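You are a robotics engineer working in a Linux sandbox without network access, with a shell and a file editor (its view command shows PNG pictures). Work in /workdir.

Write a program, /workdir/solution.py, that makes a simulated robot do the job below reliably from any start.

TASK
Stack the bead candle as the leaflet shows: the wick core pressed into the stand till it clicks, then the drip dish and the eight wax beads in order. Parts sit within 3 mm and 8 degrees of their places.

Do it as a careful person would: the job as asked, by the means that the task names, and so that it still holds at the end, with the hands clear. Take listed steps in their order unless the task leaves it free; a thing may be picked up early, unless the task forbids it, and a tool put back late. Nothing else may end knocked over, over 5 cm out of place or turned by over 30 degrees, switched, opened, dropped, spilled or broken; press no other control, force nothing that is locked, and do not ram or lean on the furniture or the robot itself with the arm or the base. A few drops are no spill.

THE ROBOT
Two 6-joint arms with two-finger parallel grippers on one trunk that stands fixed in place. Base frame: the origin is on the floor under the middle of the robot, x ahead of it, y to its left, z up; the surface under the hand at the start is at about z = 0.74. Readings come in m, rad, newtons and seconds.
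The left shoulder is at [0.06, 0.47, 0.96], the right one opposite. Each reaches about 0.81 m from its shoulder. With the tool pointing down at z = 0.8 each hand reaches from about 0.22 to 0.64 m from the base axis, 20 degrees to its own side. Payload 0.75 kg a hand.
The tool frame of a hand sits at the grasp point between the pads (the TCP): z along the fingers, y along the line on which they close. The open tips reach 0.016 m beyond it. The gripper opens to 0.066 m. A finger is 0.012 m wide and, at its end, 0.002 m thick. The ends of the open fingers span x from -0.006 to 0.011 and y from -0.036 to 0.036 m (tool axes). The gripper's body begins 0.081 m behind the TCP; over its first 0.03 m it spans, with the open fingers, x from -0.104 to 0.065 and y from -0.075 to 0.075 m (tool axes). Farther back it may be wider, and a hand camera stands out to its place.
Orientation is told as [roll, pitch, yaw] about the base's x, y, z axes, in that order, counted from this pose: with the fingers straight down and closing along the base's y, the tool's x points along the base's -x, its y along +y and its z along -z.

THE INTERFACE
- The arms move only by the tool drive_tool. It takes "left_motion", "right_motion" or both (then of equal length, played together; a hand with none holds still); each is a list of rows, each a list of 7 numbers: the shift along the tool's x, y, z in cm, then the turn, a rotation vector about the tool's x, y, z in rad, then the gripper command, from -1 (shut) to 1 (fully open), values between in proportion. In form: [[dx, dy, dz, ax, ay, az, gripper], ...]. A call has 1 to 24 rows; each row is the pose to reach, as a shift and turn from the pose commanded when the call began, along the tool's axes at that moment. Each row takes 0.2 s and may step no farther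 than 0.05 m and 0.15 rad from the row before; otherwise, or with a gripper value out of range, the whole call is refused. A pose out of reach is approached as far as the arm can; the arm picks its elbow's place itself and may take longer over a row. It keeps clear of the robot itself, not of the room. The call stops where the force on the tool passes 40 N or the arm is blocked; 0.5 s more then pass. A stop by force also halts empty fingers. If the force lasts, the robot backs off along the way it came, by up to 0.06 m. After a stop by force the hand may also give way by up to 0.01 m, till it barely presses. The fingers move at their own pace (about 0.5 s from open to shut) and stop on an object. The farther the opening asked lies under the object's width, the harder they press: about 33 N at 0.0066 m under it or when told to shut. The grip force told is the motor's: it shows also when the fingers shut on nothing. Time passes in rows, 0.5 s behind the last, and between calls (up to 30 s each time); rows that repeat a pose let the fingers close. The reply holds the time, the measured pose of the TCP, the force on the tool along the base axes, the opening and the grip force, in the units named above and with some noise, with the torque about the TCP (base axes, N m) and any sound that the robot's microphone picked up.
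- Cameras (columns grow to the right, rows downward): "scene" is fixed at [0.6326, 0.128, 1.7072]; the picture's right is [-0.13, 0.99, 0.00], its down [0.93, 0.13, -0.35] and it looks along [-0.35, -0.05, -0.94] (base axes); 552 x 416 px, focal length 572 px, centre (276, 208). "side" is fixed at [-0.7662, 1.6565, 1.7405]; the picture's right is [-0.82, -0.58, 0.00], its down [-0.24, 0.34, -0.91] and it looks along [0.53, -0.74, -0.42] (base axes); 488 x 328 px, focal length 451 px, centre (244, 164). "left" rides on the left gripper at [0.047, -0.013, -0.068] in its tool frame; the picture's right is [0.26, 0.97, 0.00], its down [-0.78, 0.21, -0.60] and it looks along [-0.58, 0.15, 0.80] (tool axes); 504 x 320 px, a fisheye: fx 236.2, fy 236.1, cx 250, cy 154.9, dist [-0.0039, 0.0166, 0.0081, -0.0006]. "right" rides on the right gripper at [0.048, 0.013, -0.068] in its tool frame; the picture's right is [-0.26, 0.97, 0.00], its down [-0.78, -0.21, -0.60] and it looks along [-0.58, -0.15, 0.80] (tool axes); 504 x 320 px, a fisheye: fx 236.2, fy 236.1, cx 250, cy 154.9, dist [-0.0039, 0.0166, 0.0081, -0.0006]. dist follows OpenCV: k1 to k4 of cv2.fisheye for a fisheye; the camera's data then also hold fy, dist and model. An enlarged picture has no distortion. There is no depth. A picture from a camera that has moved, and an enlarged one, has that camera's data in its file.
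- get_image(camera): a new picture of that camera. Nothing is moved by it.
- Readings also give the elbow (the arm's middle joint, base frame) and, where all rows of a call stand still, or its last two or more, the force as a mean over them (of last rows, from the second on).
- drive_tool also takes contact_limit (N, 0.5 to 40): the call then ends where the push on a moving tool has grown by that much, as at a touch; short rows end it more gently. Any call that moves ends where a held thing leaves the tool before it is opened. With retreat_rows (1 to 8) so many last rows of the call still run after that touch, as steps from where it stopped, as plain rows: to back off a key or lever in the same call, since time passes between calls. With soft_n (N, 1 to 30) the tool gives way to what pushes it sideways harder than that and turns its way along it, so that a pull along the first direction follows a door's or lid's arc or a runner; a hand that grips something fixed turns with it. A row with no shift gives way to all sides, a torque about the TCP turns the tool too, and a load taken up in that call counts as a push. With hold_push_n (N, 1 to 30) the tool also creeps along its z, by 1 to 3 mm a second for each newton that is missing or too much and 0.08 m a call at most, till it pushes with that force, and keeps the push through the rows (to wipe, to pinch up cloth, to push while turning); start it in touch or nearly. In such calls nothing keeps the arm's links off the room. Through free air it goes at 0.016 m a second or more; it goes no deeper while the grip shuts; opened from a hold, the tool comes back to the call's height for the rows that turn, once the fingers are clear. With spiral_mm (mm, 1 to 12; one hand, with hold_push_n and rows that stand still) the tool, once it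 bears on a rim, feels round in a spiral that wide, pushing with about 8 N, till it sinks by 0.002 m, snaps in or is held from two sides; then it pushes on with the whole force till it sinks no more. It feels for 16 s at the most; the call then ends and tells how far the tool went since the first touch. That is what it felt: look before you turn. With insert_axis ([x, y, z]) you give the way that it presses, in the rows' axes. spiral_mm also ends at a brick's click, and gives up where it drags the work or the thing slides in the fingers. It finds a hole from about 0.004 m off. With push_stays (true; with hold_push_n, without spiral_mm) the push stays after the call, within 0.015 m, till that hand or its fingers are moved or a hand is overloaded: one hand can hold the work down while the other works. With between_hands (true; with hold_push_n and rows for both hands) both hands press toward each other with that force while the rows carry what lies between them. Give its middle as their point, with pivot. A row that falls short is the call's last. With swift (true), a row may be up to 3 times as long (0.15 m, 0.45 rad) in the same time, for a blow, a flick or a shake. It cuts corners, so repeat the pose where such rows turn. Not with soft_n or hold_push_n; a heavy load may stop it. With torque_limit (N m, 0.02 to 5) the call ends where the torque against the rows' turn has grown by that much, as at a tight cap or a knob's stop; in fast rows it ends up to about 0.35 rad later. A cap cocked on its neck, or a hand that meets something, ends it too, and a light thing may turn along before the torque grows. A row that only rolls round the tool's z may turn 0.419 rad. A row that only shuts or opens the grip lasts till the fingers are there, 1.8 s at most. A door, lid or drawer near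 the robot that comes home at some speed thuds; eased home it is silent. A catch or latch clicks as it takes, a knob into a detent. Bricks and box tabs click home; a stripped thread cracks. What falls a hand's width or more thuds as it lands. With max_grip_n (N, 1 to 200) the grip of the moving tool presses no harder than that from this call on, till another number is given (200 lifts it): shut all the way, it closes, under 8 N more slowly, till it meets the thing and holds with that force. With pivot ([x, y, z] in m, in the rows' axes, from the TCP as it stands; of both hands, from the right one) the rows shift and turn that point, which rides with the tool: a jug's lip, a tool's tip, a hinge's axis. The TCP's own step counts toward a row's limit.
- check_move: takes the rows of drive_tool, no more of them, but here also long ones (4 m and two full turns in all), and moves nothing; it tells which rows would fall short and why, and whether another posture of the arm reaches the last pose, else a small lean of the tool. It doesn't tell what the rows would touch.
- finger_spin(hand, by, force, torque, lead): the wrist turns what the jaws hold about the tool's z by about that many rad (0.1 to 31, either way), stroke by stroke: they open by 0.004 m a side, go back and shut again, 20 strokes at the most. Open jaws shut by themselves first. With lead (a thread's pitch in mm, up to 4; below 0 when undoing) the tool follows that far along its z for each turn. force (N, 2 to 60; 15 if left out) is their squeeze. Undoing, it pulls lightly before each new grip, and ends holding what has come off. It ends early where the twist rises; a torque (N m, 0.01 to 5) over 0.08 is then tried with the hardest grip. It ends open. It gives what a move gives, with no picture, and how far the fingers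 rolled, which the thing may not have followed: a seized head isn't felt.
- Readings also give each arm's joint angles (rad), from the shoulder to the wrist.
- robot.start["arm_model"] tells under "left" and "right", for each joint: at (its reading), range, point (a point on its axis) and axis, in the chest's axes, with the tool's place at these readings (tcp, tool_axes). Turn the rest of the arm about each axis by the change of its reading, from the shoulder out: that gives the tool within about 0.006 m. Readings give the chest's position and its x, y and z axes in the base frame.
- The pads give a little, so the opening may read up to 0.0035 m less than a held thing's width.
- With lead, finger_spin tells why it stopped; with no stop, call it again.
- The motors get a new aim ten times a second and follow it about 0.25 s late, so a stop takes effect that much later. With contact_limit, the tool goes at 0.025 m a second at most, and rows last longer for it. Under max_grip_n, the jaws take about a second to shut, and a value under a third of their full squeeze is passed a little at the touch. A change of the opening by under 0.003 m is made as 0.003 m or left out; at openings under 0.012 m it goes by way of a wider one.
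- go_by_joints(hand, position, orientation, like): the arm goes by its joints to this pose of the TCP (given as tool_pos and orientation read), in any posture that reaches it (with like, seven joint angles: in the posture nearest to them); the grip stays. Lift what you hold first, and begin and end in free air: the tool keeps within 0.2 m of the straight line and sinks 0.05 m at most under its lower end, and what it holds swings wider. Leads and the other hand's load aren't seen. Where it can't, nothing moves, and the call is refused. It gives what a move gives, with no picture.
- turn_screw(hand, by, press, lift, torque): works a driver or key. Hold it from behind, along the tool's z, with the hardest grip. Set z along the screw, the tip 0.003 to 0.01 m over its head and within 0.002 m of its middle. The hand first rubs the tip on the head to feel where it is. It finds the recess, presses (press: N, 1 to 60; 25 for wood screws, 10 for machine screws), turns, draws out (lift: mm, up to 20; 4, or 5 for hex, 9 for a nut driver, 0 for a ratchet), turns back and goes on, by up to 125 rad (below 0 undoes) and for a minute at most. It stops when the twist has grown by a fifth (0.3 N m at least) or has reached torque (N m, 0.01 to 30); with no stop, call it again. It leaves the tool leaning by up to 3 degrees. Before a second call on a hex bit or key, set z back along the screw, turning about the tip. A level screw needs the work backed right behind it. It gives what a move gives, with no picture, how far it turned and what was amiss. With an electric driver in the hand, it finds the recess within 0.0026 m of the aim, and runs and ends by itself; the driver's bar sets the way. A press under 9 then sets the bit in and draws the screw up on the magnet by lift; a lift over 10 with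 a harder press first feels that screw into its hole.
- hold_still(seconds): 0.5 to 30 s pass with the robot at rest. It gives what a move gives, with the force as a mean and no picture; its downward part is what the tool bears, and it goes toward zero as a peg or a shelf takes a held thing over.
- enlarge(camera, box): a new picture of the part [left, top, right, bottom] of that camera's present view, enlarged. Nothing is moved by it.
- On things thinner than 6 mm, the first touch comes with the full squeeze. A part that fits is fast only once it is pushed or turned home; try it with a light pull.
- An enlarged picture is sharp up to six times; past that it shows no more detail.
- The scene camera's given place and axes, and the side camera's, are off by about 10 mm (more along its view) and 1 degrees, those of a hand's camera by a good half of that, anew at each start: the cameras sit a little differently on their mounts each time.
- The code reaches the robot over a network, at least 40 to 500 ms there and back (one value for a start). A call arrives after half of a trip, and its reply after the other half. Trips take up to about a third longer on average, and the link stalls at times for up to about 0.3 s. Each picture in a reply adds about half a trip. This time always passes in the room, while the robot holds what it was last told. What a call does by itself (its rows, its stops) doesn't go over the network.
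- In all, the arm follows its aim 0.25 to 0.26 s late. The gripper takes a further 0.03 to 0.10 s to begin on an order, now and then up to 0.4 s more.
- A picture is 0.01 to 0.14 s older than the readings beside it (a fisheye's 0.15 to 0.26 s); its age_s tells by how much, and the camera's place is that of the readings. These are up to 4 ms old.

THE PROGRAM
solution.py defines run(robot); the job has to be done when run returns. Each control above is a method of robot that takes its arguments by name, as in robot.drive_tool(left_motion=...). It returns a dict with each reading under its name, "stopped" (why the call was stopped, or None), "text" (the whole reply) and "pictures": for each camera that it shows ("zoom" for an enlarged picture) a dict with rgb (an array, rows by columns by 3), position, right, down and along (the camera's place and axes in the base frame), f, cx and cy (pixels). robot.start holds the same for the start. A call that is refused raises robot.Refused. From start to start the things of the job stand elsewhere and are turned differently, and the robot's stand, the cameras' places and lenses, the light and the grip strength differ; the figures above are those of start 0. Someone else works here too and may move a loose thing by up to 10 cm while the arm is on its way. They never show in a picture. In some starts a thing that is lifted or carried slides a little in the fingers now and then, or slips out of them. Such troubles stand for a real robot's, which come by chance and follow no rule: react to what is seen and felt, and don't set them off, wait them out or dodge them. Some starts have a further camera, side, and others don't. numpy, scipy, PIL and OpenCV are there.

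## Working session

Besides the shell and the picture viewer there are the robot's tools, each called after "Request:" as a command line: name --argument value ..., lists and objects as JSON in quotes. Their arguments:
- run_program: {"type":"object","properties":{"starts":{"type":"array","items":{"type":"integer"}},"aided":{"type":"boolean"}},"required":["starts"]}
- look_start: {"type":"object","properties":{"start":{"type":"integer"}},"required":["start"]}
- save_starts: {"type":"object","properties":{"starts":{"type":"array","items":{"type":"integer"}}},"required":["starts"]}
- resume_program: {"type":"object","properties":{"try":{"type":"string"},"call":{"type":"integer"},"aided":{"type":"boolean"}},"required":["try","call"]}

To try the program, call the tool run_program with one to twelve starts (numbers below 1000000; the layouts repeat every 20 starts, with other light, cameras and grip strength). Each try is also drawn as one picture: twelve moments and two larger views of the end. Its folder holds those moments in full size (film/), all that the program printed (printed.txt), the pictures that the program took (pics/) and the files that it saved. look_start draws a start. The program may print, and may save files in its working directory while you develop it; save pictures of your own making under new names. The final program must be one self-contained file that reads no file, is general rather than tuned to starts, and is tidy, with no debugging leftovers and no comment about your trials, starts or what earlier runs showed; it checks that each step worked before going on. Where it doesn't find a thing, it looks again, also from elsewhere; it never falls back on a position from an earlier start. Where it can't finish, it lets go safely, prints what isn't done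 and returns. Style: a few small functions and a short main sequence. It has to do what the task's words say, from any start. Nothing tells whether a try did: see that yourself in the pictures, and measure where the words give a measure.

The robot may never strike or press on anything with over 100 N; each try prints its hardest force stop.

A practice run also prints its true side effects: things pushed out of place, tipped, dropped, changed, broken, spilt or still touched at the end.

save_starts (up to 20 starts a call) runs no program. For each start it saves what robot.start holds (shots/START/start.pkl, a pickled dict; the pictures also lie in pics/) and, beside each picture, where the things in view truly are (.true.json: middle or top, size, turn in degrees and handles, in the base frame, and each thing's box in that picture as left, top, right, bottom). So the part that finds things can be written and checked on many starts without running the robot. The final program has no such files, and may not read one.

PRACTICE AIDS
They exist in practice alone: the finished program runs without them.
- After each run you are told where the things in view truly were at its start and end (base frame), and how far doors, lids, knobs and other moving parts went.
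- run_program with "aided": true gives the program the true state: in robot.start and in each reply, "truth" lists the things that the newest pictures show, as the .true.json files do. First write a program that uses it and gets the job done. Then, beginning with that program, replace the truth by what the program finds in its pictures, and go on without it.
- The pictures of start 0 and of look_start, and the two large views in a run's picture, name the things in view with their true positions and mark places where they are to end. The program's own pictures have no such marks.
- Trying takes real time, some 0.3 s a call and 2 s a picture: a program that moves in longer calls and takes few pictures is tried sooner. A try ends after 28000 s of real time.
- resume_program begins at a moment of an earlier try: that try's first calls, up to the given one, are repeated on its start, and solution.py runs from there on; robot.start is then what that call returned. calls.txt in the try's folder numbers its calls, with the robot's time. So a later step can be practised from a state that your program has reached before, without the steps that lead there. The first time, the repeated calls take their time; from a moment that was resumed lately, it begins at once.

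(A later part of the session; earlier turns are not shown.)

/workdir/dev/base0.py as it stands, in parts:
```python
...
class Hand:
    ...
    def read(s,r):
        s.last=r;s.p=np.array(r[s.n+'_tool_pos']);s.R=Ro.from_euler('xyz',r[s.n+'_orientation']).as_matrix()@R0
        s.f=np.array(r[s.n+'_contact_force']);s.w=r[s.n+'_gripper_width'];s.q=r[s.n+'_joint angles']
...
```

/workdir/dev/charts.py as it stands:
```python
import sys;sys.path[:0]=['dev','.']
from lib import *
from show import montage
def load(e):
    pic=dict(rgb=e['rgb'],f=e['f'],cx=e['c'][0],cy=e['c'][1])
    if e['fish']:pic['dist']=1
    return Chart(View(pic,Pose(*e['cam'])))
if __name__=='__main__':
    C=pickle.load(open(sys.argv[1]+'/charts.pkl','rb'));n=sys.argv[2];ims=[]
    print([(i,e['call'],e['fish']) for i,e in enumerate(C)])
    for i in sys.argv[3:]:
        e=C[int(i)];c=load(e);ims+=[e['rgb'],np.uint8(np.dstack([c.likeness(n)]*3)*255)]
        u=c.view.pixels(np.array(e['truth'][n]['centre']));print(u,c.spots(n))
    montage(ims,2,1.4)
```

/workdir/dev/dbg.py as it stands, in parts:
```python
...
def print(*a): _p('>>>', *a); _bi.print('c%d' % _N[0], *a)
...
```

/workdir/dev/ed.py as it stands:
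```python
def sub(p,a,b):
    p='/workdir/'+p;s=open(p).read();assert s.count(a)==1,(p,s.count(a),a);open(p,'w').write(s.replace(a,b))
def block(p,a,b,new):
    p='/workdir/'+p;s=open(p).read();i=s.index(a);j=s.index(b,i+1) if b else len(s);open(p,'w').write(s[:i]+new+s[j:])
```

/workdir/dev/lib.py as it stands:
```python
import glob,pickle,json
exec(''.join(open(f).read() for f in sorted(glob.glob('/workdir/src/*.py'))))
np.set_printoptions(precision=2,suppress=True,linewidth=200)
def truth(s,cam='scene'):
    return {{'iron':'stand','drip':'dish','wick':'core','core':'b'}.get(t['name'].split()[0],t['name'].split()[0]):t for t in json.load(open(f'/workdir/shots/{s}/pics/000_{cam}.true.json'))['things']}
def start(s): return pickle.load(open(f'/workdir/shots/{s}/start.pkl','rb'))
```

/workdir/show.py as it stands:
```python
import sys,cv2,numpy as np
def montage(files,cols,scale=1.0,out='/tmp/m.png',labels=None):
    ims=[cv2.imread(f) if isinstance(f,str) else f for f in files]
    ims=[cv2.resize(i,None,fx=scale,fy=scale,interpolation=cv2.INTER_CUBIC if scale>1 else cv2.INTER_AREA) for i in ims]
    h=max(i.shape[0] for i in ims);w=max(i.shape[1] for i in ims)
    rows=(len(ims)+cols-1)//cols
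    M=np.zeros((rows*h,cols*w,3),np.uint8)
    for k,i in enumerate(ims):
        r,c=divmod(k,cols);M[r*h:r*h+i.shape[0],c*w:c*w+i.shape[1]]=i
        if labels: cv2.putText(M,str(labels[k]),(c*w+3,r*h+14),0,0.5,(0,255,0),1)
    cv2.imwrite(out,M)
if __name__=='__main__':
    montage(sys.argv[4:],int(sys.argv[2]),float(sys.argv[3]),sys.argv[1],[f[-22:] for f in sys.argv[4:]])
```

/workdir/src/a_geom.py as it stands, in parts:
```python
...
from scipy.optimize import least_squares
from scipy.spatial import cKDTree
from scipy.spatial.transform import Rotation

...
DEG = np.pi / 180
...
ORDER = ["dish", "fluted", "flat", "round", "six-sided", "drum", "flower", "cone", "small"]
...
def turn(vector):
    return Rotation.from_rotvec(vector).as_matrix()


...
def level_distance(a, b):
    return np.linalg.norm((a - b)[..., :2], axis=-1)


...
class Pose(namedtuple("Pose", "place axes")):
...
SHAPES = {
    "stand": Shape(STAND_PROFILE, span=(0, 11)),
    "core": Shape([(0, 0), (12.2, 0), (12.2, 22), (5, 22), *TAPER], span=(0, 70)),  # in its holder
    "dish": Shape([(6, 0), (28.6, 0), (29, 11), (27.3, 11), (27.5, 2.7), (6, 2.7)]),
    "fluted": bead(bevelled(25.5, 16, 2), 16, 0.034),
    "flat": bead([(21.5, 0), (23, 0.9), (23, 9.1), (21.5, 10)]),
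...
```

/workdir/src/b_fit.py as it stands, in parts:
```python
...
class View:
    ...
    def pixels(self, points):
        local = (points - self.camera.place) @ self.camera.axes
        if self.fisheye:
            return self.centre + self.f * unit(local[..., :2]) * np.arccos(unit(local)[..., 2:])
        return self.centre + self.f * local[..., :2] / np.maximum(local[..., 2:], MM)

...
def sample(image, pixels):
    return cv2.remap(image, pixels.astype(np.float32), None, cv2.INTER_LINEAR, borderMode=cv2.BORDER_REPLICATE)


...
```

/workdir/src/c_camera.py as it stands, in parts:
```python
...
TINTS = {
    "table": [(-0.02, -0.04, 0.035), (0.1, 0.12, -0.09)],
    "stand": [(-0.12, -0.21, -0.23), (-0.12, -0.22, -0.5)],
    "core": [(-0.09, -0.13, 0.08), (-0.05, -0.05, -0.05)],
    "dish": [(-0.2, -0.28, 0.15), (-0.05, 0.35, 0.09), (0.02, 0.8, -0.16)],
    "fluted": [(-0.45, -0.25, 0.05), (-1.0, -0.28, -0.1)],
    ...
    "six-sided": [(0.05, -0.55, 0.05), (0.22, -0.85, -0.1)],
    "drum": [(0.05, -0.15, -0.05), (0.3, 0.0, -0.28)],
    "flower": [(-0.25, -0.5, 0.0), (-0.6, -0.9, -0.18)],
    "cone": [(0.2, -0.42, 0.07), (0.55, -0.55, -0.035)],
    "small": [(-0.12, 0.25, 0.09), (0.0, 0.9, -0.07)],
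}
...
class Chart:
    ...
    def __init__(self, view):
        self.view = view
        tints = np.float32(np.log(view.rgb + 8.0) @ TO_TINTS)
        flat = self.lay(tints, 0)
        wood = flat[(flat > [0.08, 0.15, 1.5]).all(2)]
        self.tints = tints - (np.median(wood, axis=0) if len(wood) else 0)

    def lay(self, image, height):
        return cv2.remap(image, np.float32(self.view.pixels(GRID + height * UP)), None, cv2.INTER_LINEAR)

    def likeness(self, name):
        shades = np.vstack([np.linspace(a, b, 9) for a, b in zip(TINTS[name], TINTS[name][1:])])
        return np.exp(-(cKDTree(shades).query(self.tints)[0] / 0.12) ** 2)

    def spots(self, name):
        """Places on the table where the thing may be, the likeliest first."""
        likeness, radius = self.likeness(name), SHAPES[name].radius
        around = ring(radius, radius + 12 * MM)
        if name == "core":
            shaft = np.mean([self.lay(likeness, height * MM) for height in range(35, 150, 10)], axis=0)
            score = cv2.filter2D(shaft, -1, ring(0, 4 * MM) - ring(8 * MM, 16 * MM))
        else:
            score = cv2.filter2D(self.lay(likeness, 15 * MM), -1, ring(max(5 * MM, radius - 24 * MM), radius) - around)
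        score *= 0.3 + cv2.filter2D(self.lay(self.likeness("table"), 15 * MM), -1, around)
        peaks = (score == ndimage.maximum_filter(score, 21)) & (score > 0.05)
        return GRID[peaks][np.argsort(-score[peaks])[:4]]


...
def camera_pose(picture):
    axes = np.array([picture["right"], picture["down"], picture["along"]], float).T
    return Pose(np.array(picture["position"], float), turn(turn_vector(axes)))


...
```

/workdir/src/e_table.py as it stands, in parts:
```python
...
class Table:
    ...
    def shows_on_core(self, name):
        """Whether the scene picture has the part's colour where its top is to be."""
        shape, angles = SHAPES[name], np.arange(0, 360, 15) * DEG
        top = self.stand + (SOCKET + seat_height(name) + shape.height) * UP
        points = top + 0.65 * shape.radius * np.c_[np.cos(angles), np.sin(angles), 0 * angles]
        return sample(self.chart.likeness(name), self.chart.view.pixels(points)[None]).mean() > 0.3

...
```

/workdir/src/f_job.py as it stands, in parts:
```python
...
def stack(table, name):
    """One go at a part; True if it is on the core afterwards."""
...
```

View /tmp/m.png

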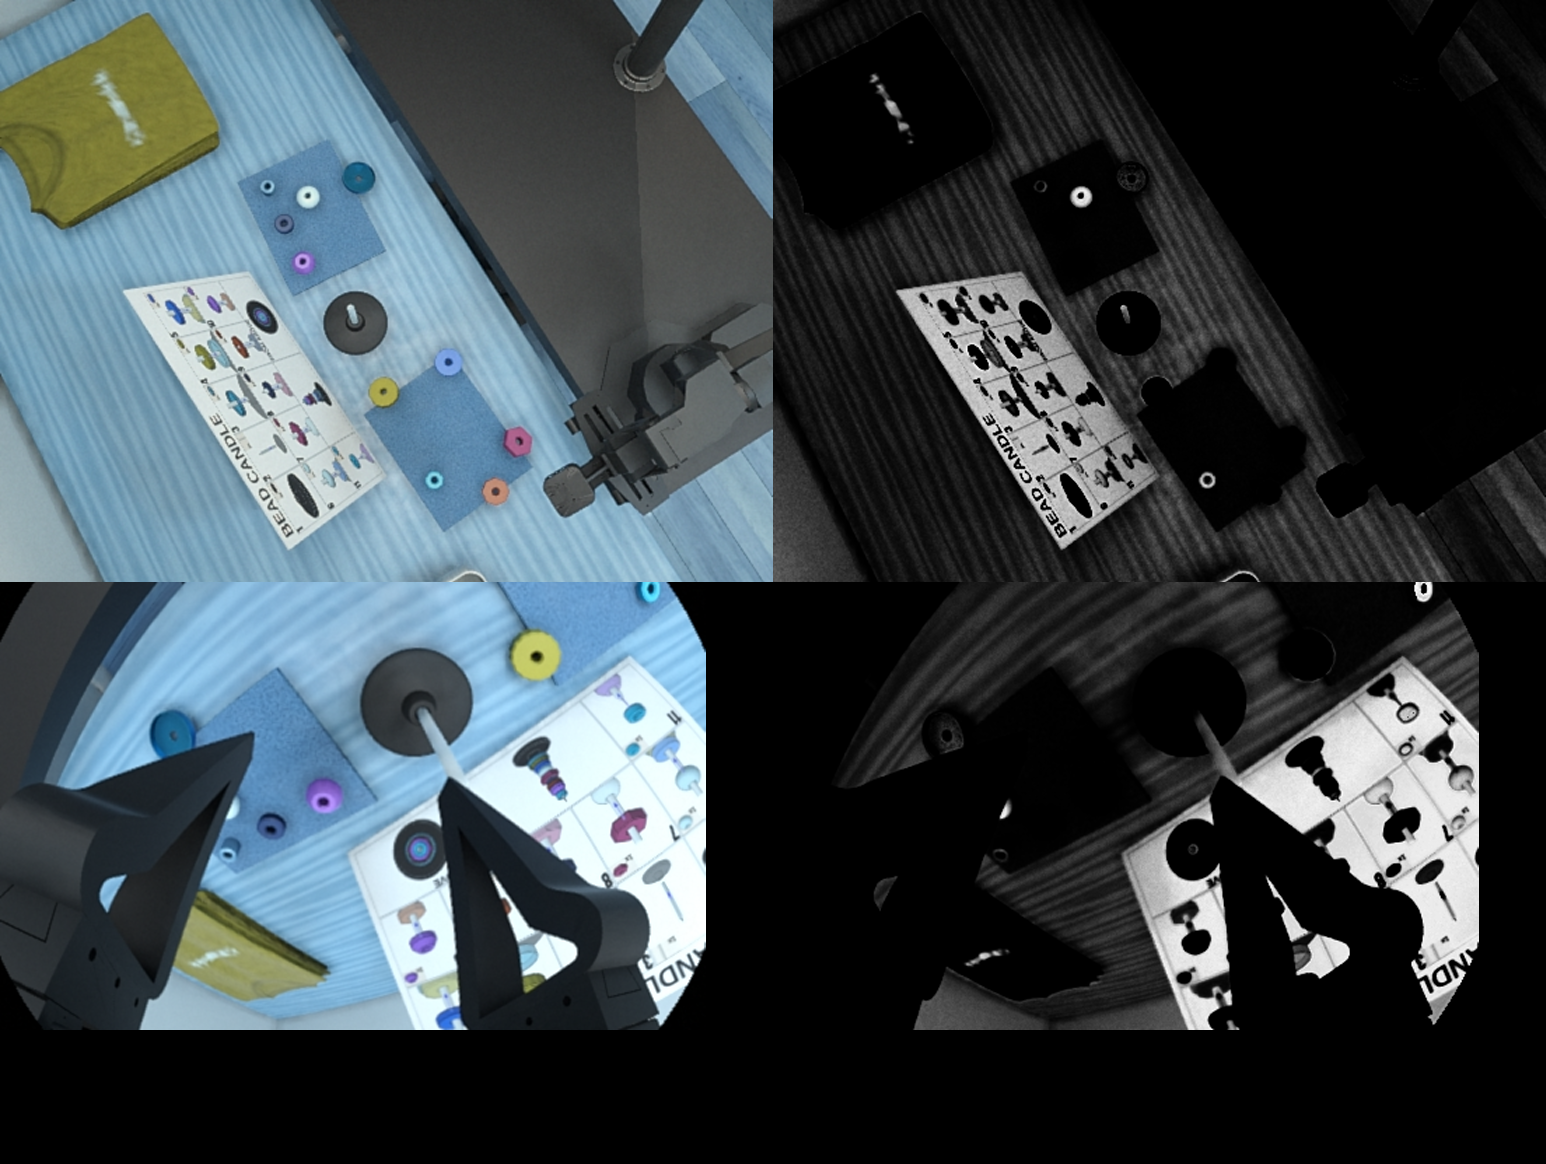

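```bash
cd /workdir && cat > dev/press.sh <<'EOF'
for r in "$@"; do echo $r; awk '/== press_core/{p=1;next} /== let_go/{p=0} p' runs/$r/trace.txt | sed 's/  */ /g; s/\[ /[/g; s/ \]/]/g; s/true stand//; s/ q \[[^]]*\]//; s/ att \[[^]]*\]//; s/ lag \[[^]]*\]//'| cut -c1-120; done
EOF
sh dev/press.sh 011_start5 011_start18 011_start11 011_start2 011_start17
cat > dev/t9.py <<'EOF'
import sys;sys.path[:0]=['dev','.']
from charts import *
D={}
for r in sorted(glob.glob('runs/0*/charts.pkl')):
    seen=set()
    for e in pickle.load(open(r,'rb')):
        if 'fish' not in e: continue
        c=None
        for n in ORDER:
            t=e['truth'].get(n)
            if not t or t['centre'][2]>0.77: continue
            key=(n,e['fish'],tuple(np.round(t['centre'],2)),tuple(np.round(e['cam'][0],1)))
            if key in seen: continue
            seen.add(key);c=c or load(e);a=np.arange(0,360,10)*DEG
            u=c.view.pixels(t['centre']+0.62*SHAPES[n].radius*np.c_[np.cos(a),np.sin(a),0*a]+[0,0,.003])
            if (u<0).any() or (u>c.view.size).any():continue
            v=np.median(sample(c.tints,u[None])[0],0);D.setdefault(n,[]).append((r[5:16],e['fish'],t['tilt'],v,sample(c.likeness(n),u[None]).mean()))
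for n in ORDER:
    print(n,len(D[n]))
    for d in D[n]:
        if not d[1] and (d[4]<0.5 or n=='dish'):print('  ',*d[:4],'%.2f'%d[4])
EOF
python3 dev/t9.py
```

```text
011_start5
 c79 r [416.4 170.6 789.4] F [0.9 -0.5 2.] w 8.5  [416. 174.]/0 core rel [0. 1. 833.]/1
 c80 r [417. 171.1 789.1] F [-3.7 -7. 8.1] w 8.5  [416. 174.]/0 core rel [1. 1. 833.]/1
 c81 r [417.8 172.4 788.8] F [-1.6 -5.5 12.3] w 8.5  [416. 174.]/0 core rel [2. 3. 833.]/3
 c82 r [417.5 172.1 788.9] F [0.6 -0.6 8.8] w 8.5  [416. 174.]/0 core rel [2. 3. 833.]/3
 c83 r [417.2 171.8 788.7] F [0.4 1.9 12.6] w 8.5  [416. 174.]/0 core rel [1. 2. 833.]/2
 c84 r [416.9 171.7 788.8] F [4.2 5.9 12.3] w 8.5  [416. 174.]/0 core rel [1. 2. 833.]/2
 c85 r [416.7 171.2 788.6] F [4.5 8.8 13.9] w 8.5  [416. 174.]/0 core rel [0. 1. 833.]/1
 !c86 drive_tool ['heard: snap']
 c86 r [416.6 170.7 787.6] F [6.8 9. 14.7] w 8.5  [416. 174.]/0 core rel [0. 0. 832.]/0
 c87 r [416.9 170.6 787.8] F [0.2 0.3 8.5] w 8.5  [416. 174.]/0 core rel [0. 0. 832.]/0
011_start18
 c79 r [449.6 84.1 786.1] F [-1.6 -3.3 8.3] w 8.5  [445. 85.]/0 core rel [-2. -2. 833.]/3
 c80 r [450.5 85.3 786.1] F [-4.6 -7. 13.1] w 8.5  [445. 85.]/0 core rel [0. 0. 833.]/1
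 c81 r [450.8 85.7 786.] F [-4. -8.2 16.1] w 8.5  [445. 85.]/0 core rel [0. 1. 833.]/0
 !c82 drive_tool ['heard: snap']
 c82 r [450.7 85.5 784.8] F [-3. -7.3 17.8] w 8.5  [445. 85.]/0 core rel [0. 1. 832.]/0
 c83 r [450.6 85.7 784.9] F [-4.8 -7.5 11.3] w 8.5  [445. 85.]/0 core rel [0. 1. 832.]/0
011_start11
 c91 r [321.5 117.4 784.3] F [-2.9 -8.3 11.4] w 8.6  [336. 102.]/0 core rel [1. 3. 834.]/3
 c92 r [321.2 117.5 783.2] F [-5.5 -14.8 17.9] w 8.6  [336. 102.]/0 core rel [1. 3. 833.]/3
 c93 r [322.2 118.4 783.5] F [-6. -14.7 21.2] w 8.6  [337. 102.]/1 core rel [1. 5. 833.]/4
 c94 r [321.6 118. 783.] F [-4.9 -12. 23.6] w 8.6  [336. 102.]/0 core rel [1. 4. 833.]/3
 c95 r [321.3 118.2 782.8] F [-4.7 -11.4 24.5] w 8.6  [336. 102.]/0 core rel [1. 4. 833.]/3
 c96 r [321.4 118.3 782.7] F [-4. -9.5 27.2] w 8.6  [337. 102.]/0 core rel [0. 3. 833.]/3
 !c97 drive_tool ['heard: snap']
 c97 r [320.7 118.1 782.2] F [-1.5 -4.6 24.5] w 8.6  [337. 102.]/0 core rel [0. 3. 832.]/2
 c98 r [321.7 117.6 781.9] F [-2.1 -4.4 10.] w 8.6  [337. 102.]/0 core rel [0. 3. 832.]/2
011_start2
 c91 r [445.2 47.2 788.7] F [-1.9 -1.5 9.6] w 8.4  [461. 34.]/0 core rel [0. -1. 833.]/0
 c92 r [446. 47. 788.] F [-5. -7.7 17.3] w 8.4  [461. 34.]/0 core rel [0. 0. 833.]/1
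 !c93 drive_tool ['heard: snap']
 c93 r [446.1 47.2 787.2] F [-7.7 -11. 20.9] w 8.1  [461. 34.]/0 core rel [0. 0. 832.]/0
 c94 r [446.4 46.9 787.4] F [-7.9 -9.3 12.6] w 8.1  [461. 34.]/0 core rel [0. 0. 832.]/0
011_start17
 c81 r [414.6 123.3 787.8] F [1. 1. 2.9] w 8.6  [422. 115.]/0 core rel [-1. -1. 834.]/1
 c82 r [415. 123.6 787.1] F [-3. -4.7 10.5] w 8.6  [422. 115.]/0 core rel [-1. -1. 833.]/1
 c83 r [415.6 124.7 787.1] F [-3.5 -6.1 14.3] w 8.6  [422. 115.]/0 core rel [0. 1. 833.]/0
 c84 r [415.8 125.1 786.9] F [-2.9 -5.6 15.6] w 8.6  [422. 115.]/0 core rel [0. 1. 833.]/1
 !c85 drive_tool ['heard: snap']
 c85 r [415.4 124.8 786.] F [-0.2 -1.3 15.6] w 8.6  [422. 115.]/0 core rel [0. 1. 832.]/1
 c86 r [415.5 124.6 786.] F [0.1 0.5 10.3] w 8.6  [422. 115.]/0 core rel [0. 1. 832.]/0
dish 36
   008_start0/ False 0 [ 0.09  0.49 -0.11] 0.38
   008_start1/ False 0 [ 0.07  0.24 -0.07] 0.36
   009_start0/ False 0 [ 0.09  0.49 -0.11] 0.38
   009_start11 False 0 [-0.17 -0.12  0.11] 0.89
   009_start11 False 0 [-0.17 -0.11  0.11] 0.89
   009_start18 False 0 [-0.01  0.39  0.03] 0.87
   009_start18 False 0 [-0.01  0.39  0.03] 0.87
   009_start5/ False 0 [ 0.07  0.66 -0.13] 0.38
   011_start11 False 0 [-0.17 -0.12  0.12] 0.89
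   011_start14 False 15 [-0.19 -0.16  0.13] 0.67
   011_start17 False 0 [ 0.06  0.49 -0.09] 0.43
   011_start17 False 12 [ 0.13  0.58 -0.24] 0.04
   011_start18 False 0 [-0.01  0.38  0.03] 0.86
   011_start18 False 0 [-0.01  0.39  0.03] 0.87
   011_start2/ False 0 [ 0.05  0.3  -0.12] 0.29
   011_start5/ False 0 [ 0.07  0.66 -0.13] 0.41
fluted 29
   008_start0/ False 0 [-0.34 -0.09 -0.13] 0.37
   008_start1/ False 21 [-0.1  -0.09 -0.01] 0.32
   009_start0/ False 0 [-0.34 -0.09 -0.13] 0.37
   011_start14 False 0 [-0.49 -0.23 -0.06] 0.41
   011_start17 False 17 [-0.48 -0.23 -0.05] 0.39
   011_start2/ False 0 [-0.27 -0.11 -0.11] 0.36
flat 30
   008_start0/ False 0 [ 0.29  0.24 -0.05] 0.37
   008_start1/ False 0 [ 0.21  0.11 -0.04] 0.31
   009_start0/ False 0 [ 0.29  0.24 -0.05] 0.36
   009_start11 False 0 [0.19 0.09 0.  ] 0.43
   009_start11 False 0 [ 0.18  0.11 -0.07] 0.36
   011_start11 False 0 [ 0.22  0.12 -0.01] 0.44
   011_start14 False 0 [ 0.27  0.16 -0.13] 0.43
   011_start17 False 0 [ 0.18 -0.   -0.01] 0.22
   011_start2/ False 0 [ 0.14  0.09 -0.03] 0.33
round 35
   008_start0/ False 0 [ 0.1   0.1  -0.11] 0.40
   008_start0/ False 0 [ 0.09  0.09 -0.11] 0.41
   008_start1/ False 27 [-0.   -0.   -0.03] 0.33
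   008_start1/ False 0 [ 0.09  0.11 -0.08] 0.26
   009_start0/ False 0 [ 0.1   0.1  -0.11] 0.40
   009_start5/ False 0 [-0.    0.   -0.06] 0.44
   011_start17 False 0 [ 0.01  0.04 -0.09] 0.35
   011_start2/ False 0 [ 0.09  0.1  -0.1 ] 0.29
   011_start5/ False 0 [-0.    0.01 -0.06] 0.43
six-sided 24
   008_start0/ False 0 [ 0.09 -0.38 -0.01] 0.35
   008_start1/ False 0 [ 0.07 -0.21 -0.  ] 0.29
   009_start0/ False 0 [ 0.09 -0.38 -0.01] 0.35
   009_start11 False 0 [ 0.08 -0.51 -0.02] 0.42
   009_start5/ False 19 [ 0.18 -0.73 -0.07] 0.48
   011_start11 False 0 [ 0.07 -0.51 -0.01] 0.42
   011_start11 False 0 [ 0.11 -0.48 -0.06] 0.39
   011_start14 False 18 [ 0.18 -0.75 -0.18] 0.33
   011_start17 False 23 [ 0.16 -0.43 -0.14] 0.30
   011_start2/ False 0 [ 0.09 -0.32 -0.01] 0.34
   011_start5/ False 19 [ 0.16 -0.73 -0.06] 0.50
drum 36
   008_start0/ False 0 [ 0.11  0.1  -0.12] 0.35
   008_start1/ False 0 [ 0.01  0.   -0.  ] 0.18
   009_start0/ False 0 [ 0.11  0.1  -0.12] 0.35
   009_start5/ False 0 [ 0.15  0.06 -0.15] 0.40
   011_start14 False 0 [ 0.13  0.11 -0.13] 0.34
   011_start17 False 0 [ 0.11  0.1  -0.1 ] 0.33
   011_start2/ False 0 [ 0.1   0.11 -0.12] 0.22
   011_start5/ False 0 [ 0.16  0.06 -0.15] 0.40
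flower 34
   008_start0/ False 0 [-0.   -0.28 -0.13] 0.28
   008_start1/ False 0 [ 0.03 -0.14 -0.1 ] 0.28
   008_start1/ False 0 [ 0.06 -0.07 -0.1 ] 0.30
   009_start0/ False 0 [-0.   -0.28 -0.13] 0.28
   009_start11 False 0 [-0.08 -0.41 -0.09] 0.37
   009_start5/ False 0 [-0.23 -0.55 -0.09] 0.45
   011_start11 False 0 [-0.1  -0.43 -0.08] 0.38
   011_start14 False 24 [-0.2  -0.69 -0.17] 0.30
   011_start17 False 0 [-0.06 -0.36 -0.09] 0.31
   011_start2/ False 0 [ 0.05 -0.09 -0.11] 0.32
   011_start5/ False 0 [-0.25 -0.56 -0.09] 0.45
cone 42
   008_start0/ False 26 [ 0.08 -0.13 -0.01] 0.28
   008_start1/ False 20 [ 0.01 -0.02  0.01] 0.07
   009_start0/ False 26 [ 0.08 -0.13 -0.01] 0.28
   009_start11 False 0 [ 0.29 -0.4  -0.01] 0.45
   009_start11 False 0 [ 0.29 -0.4  -0.02] 0.41
   009_start5/ False 0 [ 0.4  -0.45 -0.09] 0.46
   011_start11 False 0 [ 0.28 -0.4  -0.01] 0.46
   011_start14 False 19 [ 0.29 -0.36 -0.1 ] 0.34
   011_start17 False 0 [ 0.19 -0.03 -0.08] 0.25
   011_start2/ False 0 [ 0.16  0.01 -0.09] 0.34
   011_start5/ False 0 [ 0.39 -0.44 -0.09] 0.45
small 36
   008_start0/ False 0 [ 0.09  0.14 -0.1 ] 0.21
   008_start1/ False 0 [ 0.09  0.14 -0.1 ] 0.08
   009_start0/ False 0 [ 0.09  0.13 -0.1 ] 0.21
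   009_start11 False 48 [0.01 0.02 0.  ] 0.12
   009_start5/ False 0 [ 0.07  0.36 -0.15] 0.12
   011_start11 False 48 [0.01 0.02 0.01] 0.12
   011_start14 False 0 [ 0.1   0.25 -0.13] 0.14
   011_start17 False 0 [ 0.1   0.15 -0.09] 0.11
   011_start18 False 0 [ 0.04  0.46 -0.06] 0.33
   011_start2/ False 38 [ 0.08  0.11 -0.09] 0.07
   011_start2/ False 0 [ 0.07  0.11 -0.1 ] 0.14
   011_start5/ False 0 [ 0.08  0.35 -0.14] 0.13
```

Request:
save_starts --starts '[20,21,22,23,24,25,26,27,28,29,30,32,33,34,35,36,37,39,51,58]'

```text
shots/20: start.pkl, pics/000_scene.true.json, pics/000_right.true.json, pics/000_left.true.json, pics/000_side.true.json
shots/21: start.pkl, pics/000_scene.true.json, pics/000_right.true.json, pics/000_left.true.json, pics/000_side.true.json
shots/22: start.pkl, pics/000_scene.true.json, pics/000_right.true.json, pics/000_left.true.json, pics/000_side.true.json
shots/23: start.pkl, pics/000_scene.true.json, pics/000_right.true.json, pics/000_left.true.json, pics/000_side.true.json
shots/24: start.pkl, pics/000_scene.true.json, pics/000_right.true.json, pics/000_left.true.json, pics/000_side.true.json
shots/25: start.pkl, pics/000_scene.true.json, pics/000_right.true.json, pics/000_left.true.json, pics/000_side.true.json
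shots/26: start.pkl, pics/000_scene.true.json, pics/000_right.true.json, pics/000_left.true.json, pics/000_side.true.json
shots/27: start.pkl, pics/000_scene.true.json, pics/000_right.true.json, pics/000_left.true.json, pics/000_side.true.json
shots/28: start.pkl, pics/000_scene.true.json, pics/000_right.true.json, pics/000_left.true.json, pics/000_side.true.json
shots/29: start.pkl, pics/000_scene.true.json, pics/000_right.true.json, pics/000_left.true.json, pics/000_side.true.json
shots/30: start.pkl, pics/000_scene.true.json, pics/000_right.true.json, pics/000_left.true.json, pics/000_side.true.json
shots/32: start.pkl, pics/000_scene.true.json, pics/000_right.true.json, pics/000_left.true.json, pics/000_side.true.json
shots/33: start.pkl, pics/000_scene.true.json, pics/000_right.true.json, pics/000_left.true.json, pics/000_side.true.json
shots/34: start.pkl, pics/000_scene.true.json, pics/000_right.true.json, pics/000_left.true.json, pics/000_side.true.json
shots/35: start.pkl, pics/000_scene.true.json, pics/000_right.true.json, pics/000_left.true.json, pics/000_side.true.json
shots/36: start.pkl, pics/000_scene.true.json, pics/000_right.true.json, pics/000_left.true.json, pics/000_side.true.json
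shots/37: start.pkl, pics/000_scene.true.json, pics/000_right.true.json, pics/000_left.true.json, pics/000_side.true.json
shots/39: start.pkl, pics/000_scene.true.json, pics/000_right.true.json, pics/000_left.true.json, pics/000_side.true.json
shots/51: start.pkl, pics/000_scene.true.json, pics/000_right.true.json, pics/000_left.true.json, pics/000_side.true.json
shots/58: start.pkl, pics/000_scene.true.json, pics/000_right.true.json, pics/000_left.true.json, pics/000_side.true.json
```

```bash
cd /workdir && cat dev/t4.py; cat show.py | head -30
```

```text
import sys,time;sys.path[:0]=['dev','.']
from lib import *
for cam in sys.argv[1:]:
  for s in range(20):
    p=start(s)['pictures'][cam];t0=time.time();c=Chart(View(p,camera_pose(p)));T=truth(s,cam);o=''
    for k in SHAPES:
        if k not in T:o+='%-5s --    '%k[:5];continue
        P=c.spots(k);d=level_distance(P,np.array(T[k]['centre'])) if len(P) else [1];i=np.argmin(d)
        o+='%-5s %s %3d '%(k[:5],i if d[i]<.06 else 'X',d[i]*1000)
    print(cam,'%2d'%s,o,'%.1f'%(time.time()-t0))
import sys,cv2,numpy as np
def montage(files,cols,scale=1.0,out='/tmp/m.png',labels=None):
    ims=[cv2.imread(f) if isinstance(f,str) else f for f in files]
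    ims=[cv2.resize(i,None,fx=scale,fy=scale,interpolation=cv2.INTER_CUBIC if scale>1 else cv2.INTER_AREA) for i in ims]
    h=max(i.shape[0] for i in ims);w=max(i.shape[1] for i in ims)
    rows=(len(ims)+cols-1)//cols
    M=np.zeros((rows*h,cols*w,3),np.uint8)
    for k,i in enumerate(ims):
        r,c=divmod(k,cols);M[r*h:r*h+i.shape[0],c*w:c*w+i.shape[1]]=i
        if labels: cv2.putText(M,str(labels[k]),(c*w+3,r*h+14),0,0.5,(0,255,0),1)
    cv2.imwrite(out,M)
if __name__=='__main__':
    montage(sys.argv[4:],int(sys.argv[2]),float(sys.argv[3]),sys.argv[1],[f[-22:] for f in sys.argv[4:]])
```

```bash
cd /workdir && cat > dev/t9.py <<'EOF'
import sys,os;sys.path[:0]=['dev','.']
from charts import *
E=[]
for s in sorted(map(int,os.listdir('shots'))):
    st=start(s)
    for cam in ('scene','left','right'):
        p=st['pictures'][cam];E.append(dict(tag=f'{s}{cam[0]}',rgb=p['rgb'],f=p['f'],c=(p['cx'],p['cy']),cam=tuple(camera_pose(p)),fish=cam!='scene',truth=truth(s,cam)))
for r in sorted(glob.glob('runs/01*/charts.pkl')):
    seen=set()
    for e in pickle.load(open(r,'rb')):
        key=(tuple(np.round(e['cam'][0],1)),tuple(np.round(e['truth']['dish']['centre'],2)))
        if key not in seen: seen.add(key);e['tag']=r[5:16]+str(e['call']);E.append(e)
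a=np.arange(0,360,20)*DEG;circ=np.c_[np.cos(a),np.sin(a),0*a]
for e in E:
    c=load(e);T={n:t for n,t in e['truth'].items() if n in ORDER+['stand'] and t['centre'][2]<.77}
    P={n:np.vstack([t['centre']+k*SHAPES[n].radius*circ+[0,0,.003 if n!='stand' else -.005] for k in (.6,.8)]) for n,t in T.items()}
    Lk={n:cv2.GaussianBlur(np.float32(c.likeness(n)),(0,0),1) for n in T};cam=c.view.camera
    def sc(w):
        c.view.camera=Pose(cam.place,cam.axes@turn(w));return sum(cv2.remap(Lk[n],np.float32(c.view.pixels(P[n])[None]),None,1).mean()*(.3 if n in('stand','dish','round') else 1) for n in T)
    w=np.zeros(3)
    for st in ((2,1,.5,.25) if e['fish'] else (.8,.4,.2,.1)):
        w=max((w+np.array(d)*st*DEG for d in np.stack(np.meshgrid(*[(-3,-2,-1,0,1,2,3) if st in(2,.8) else (-1,0,1)]*2,(-1,0,1)),-1).reshape(-1,3)),key=sc)
    sc(w);e['cam']=tuple(c.view.camera);e['s']={}
    for n in T:
        u=c.view.pixels(P[n])
        if (u<0).any() or (u>c.view.size).any():continue
        v=sample(c.tints,u[None])[0];dark=(v[:,2]<-.25)&(v[:,0]<0.05)&(abs(v[:,1]+.22)<.2)&(v[:,0]>-.35)
        if n=='stand' or dark.mean()<.1:e['s'][n]=v
pickle.dump(E,open('/tmp/E.pkl','wb'))
EOF
python3 dev/t9.py; cat > dev/t10.py <<'EOF'
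import sys,os;sys.path[:0]=['dev','.']
from charts import *
E=pickle.load(open('/tmp/E.pkl','rb'));ims=[];lab=[]
for n in ORDER+['stand']:
  for ax in ((0,1),(2,1)):
    im=np.full((300,300,3),255,np.uint8);k=np.array([110 if ax[0]==0 else 250,-100]);f=lambda v:tuple(int(x) for x in 150+np.array(v)[list(ax)]*k)
    for g in np.arange(-1.5,1.6,.5):
        cv2.line(im,f([g,-2,g/2]),f([g,2,g/2]),(200,200,200) if g else (0,0,0));cv2.line(im,f([-2,g,-2]),f([2,g,2]),(200,200,200) if g else (0,0,0))
    for e in E:
        if n in e['s']:cv2.circle(im,f(np.median(e['s'][n],0)),2,(255,0,0) if e['fish'] else (0,0,255),-1)
    for p,q in zip(TINTS[n],TINTS[n][1:]):cv2.line(im,f(p),f(q),(0,180,0),1)
    ims.append(im);lab.append(n+str(ax))
montage(ims,4,1,labels=lab)
EOF
python3 dev/t10.py
```

```text
(no output)
```

View /tmp/m.png

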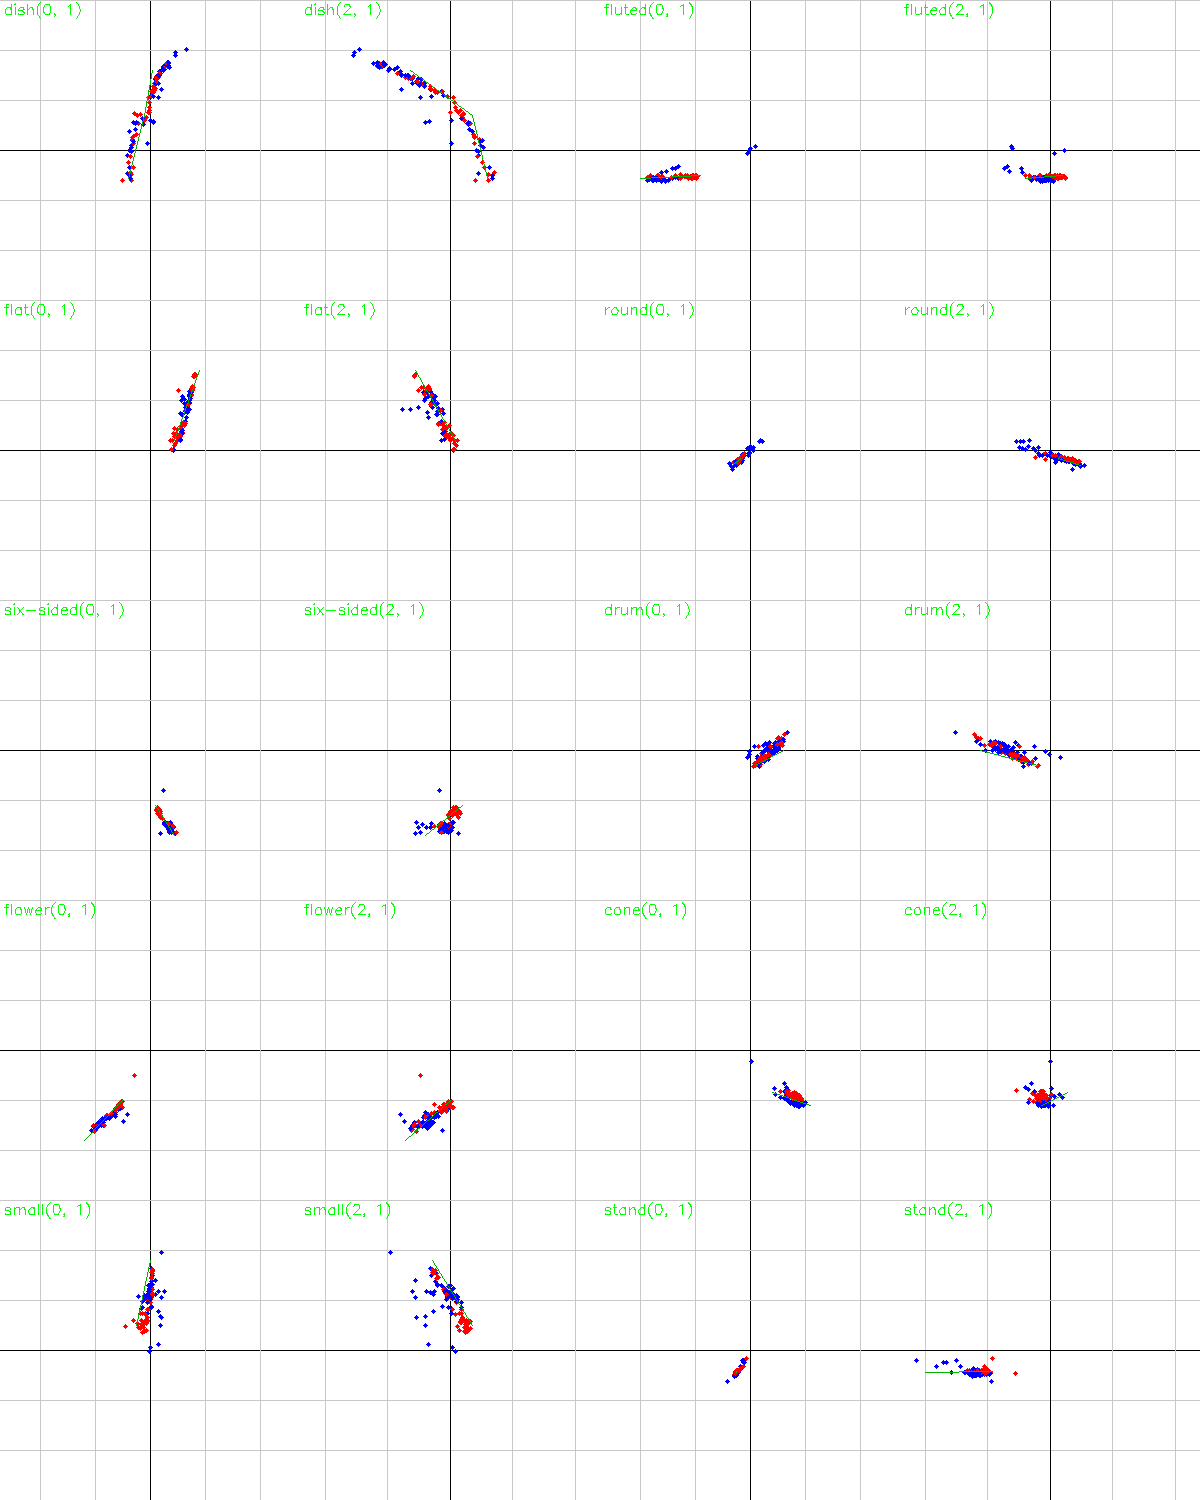

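```bash
cd /workdir && cat > dev/t11.py <<'EOF'
import sys,os,time;sys.path[:0]=['dev','.']
from charts import *
from collections import Counter
E=pickle.load(open('/tmp/E.pkl','rb'));R={};t0=time.time();bad=[]
for e in E:
    c=load(e)
    for n in list(e['s'])+(['core'] if 'core' in e['truth'] and e['truth']['core']['centre'][2]<.828 else []):
        P=c.spots(n);d=level_distance(P,np.array(e['truth'][n]['centre'])) if len(P) else [1];i=int(np.argmin(d))
        k=i if d[i]<.025 else 9;R.setdefault((e['fish'],n),Counter())[k]+=1;R[e['fish'],n][-1]+=len(P)
        if k>1 and not e['fish']:bad.append((e['tag'],n,k))
for k in sorted(R):print(k,sorted(R[k].items()))
print(bad,time.time()-t0)
EOF
python3 dev/t11.py; python3 - <<'EOF'
exec(open('dev/ed.py').read())
C='src/c_camera.py'
sub(C,'"dish": [(-0.2, -0.28, 0.15), (-0.05, 0.35, 0.09), (0.02, 0.8, -0.16)]','"dish": [(-0.2, -0.28, 0.15), (-0.07, 0.4, 0.06), (0.05, 0.7, -0.13), (0.27, 1.0, -0.38)]')
sub(C,'(0.3, 0.0, -0.28)','(0.33, 0.13, -0.32)')
sub(C,'"small": [(-0.12, 0.25, 0.09), (0.0, 0.9, -0.07)]','"small": [(-0.08, 0.2, 0.08), (0.03, 0.9, -0.09)]')
block(C,"        self.tints = tints - (np","    def lay",'''        self.tints = tints - (np.median(wood, axis=0) if len(wood) else 0)
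        misses = {name: np.min([self.miss(*np.float32(pair)) for pair in zip(shades, shades[1:])], axis=0)
                  for name, shades in TINTS.items()}
        least = np.min(list(misses.values()), axis=0)
        self.likeness = {name: np.exp((0.8 * least - miss) / 0.12 ** 2) for name, miss in misses.items()}

    def miss(self, gleam, shade):
        """For each pixel, the squared distance of its tint from a range of tints."""
        tints, span = self.tints - gleam, shade - gleam
        return ((tints - np.clip(tints @ span / (span @ span), 0, 1)[..., None] * span) ** 2).sum(2)

''')
block(C,"    def likeness","    def spots","")
sub(C,'self.likeness(name)','self.likeness[name]');sub(C,'self.likeness("table")','self.likeness["table"]')
sub('src/e_table.py','likeness(name)','likeness[name]')
sub('src/a_geom.py','from scipy.spatial import cKDTree\n','')
sub(C,'score *= 0.3 +','score *= 0.15 +')
sub('dev/charts.py','likeness(n)','likeness[n]');sub('dev/charts.py',"[e['rgb'],","[e['rgb'][...,::-1],");sub('dev/t9.py','likeness(n)','likeness[n]')
EOF
python3 dev/t11.py
```

```text
(False, 'cone') [(-1, 58), (0, 52)]
(False, 'core') [(-1, 184), (0, 45), (3, 1)]
(False, 'dish') [(-1, 192), (0, 45), (9, 3)]
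(False, 'drum') [(-1, 208), (0, 52)]
(False, 'flat') [(-1, 204), (0, 51)]
(False, 'flower') [(-1, 52), (0, 51)]
(False, 'fluted') [(-1, 172), (0, 51)]
(False, 'round') [(-1, 200), (0, 49), (9, 1)]
(False, 'six-sided') [(-1, 59), (0, 53)]
(False, 'small') [(-1, 111), (0, 52)]
(False, 'stand') [(-1, 212), (0, 48), (1, 2), (2, 1), (3, 1), (9, 1)]
(True, 'cone') [(-1, 50), (0, 48)]
(True, 'core') [(-1, 320), (0, 38), (1, 16), (2, 4), (3, 1), (9, 21)]
(True, 'dish') [(-1, 268), (0, 48), (1, 2), (2, 1), (9, 16)]
(True, 'drum') [(-1, 292), (0, 71), (9, 2)]
(True, 'flat') [(-1, 149), (0, 38)]
(True, 'flower') [(-1, 58), (0, 56), (9, 1)]
(True, 'fluted') [(-1, 170), (0, 65), (9, 7)]
(True, 'round') [(-1, 280), (0, 57), (9, 13)]
(True, 'six-sided') [(-1, 48), (0, 46), (9, 2)]
(True, 'small') [(-1, 114), (0, 55), (1, 1), (9, 2)]
(True, 'stand') [(-1, 281), (0, 76), (9, 1)]
[('6s', 'round', 9), ('11s', 'stand', 2), ('12s', 'core', 3), ('24s', 'dish', 9), ('37s', 'dish', 9), ('51s', 'stand', 9), ('011_start11169', 'stand', 3), ('011_start17124', 'dish', 9)] 132.63553929328918
(False, 'cone') [(-1, 68), (0, 52)]
(False, 'core') [(-1, 184), (0, 45), (9, 1)]
(False, 'dish') [(-1, 192), (0, 48)]
(False, 'drum') [(-1, 208), (0, 52)]
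(False, 'flat') [(-1, 204), (0, 51)]
(False, 'flower') [(-1, 80), (0, 51)]
(False, 'fluted') [(-1, 183), (0, 51)]
(False, 'round') [(-1, 200), (0, 50)]
(False, 'six-sided') [(-1, 62), (0, 53)]
(False, 'small') [(-1, 145), (0, 52)]
(False, 'stand') [(-1, 212), (0, 49), (1, 1), (3, 1), (9, 2)]
(True, 'cone') [(-1, 82), (0, 48)]
(True, 'core') [(-1, 320), (0, 52), (1, 6), (2, 1), (9, 21)]
(True, 'dish') [(-1, 268), (0, 67)]
(True, 'drum') [(-1, 292), (0, 69), (9, 4)]
(True, 'flat') [(-1, 149), (0, 38)]
(True, 'flower') [(-1, 58), (0, 55), (9, 2)]
(True, 'fluted') [(-1, 194), (0, 67), (1, 2), (9, 3)]
(True, 'round') [(-1, 280), (0, 57), (9, 13)]
(True, 'six-sided') [(-1, 57), (0, 46), (9, 2)]
(True, 'small') [(-1, 163), (0, 54), (1, 1), (9, 3)]
(True, 'stand') [(-1, 308), (0, 76), (9, 1)]
[('11s', 'stand', 9), ('12s', 'core', 9), ('28s', 'stand', 3), ('51s', 'stand', 9)] 71.13146638870239
```

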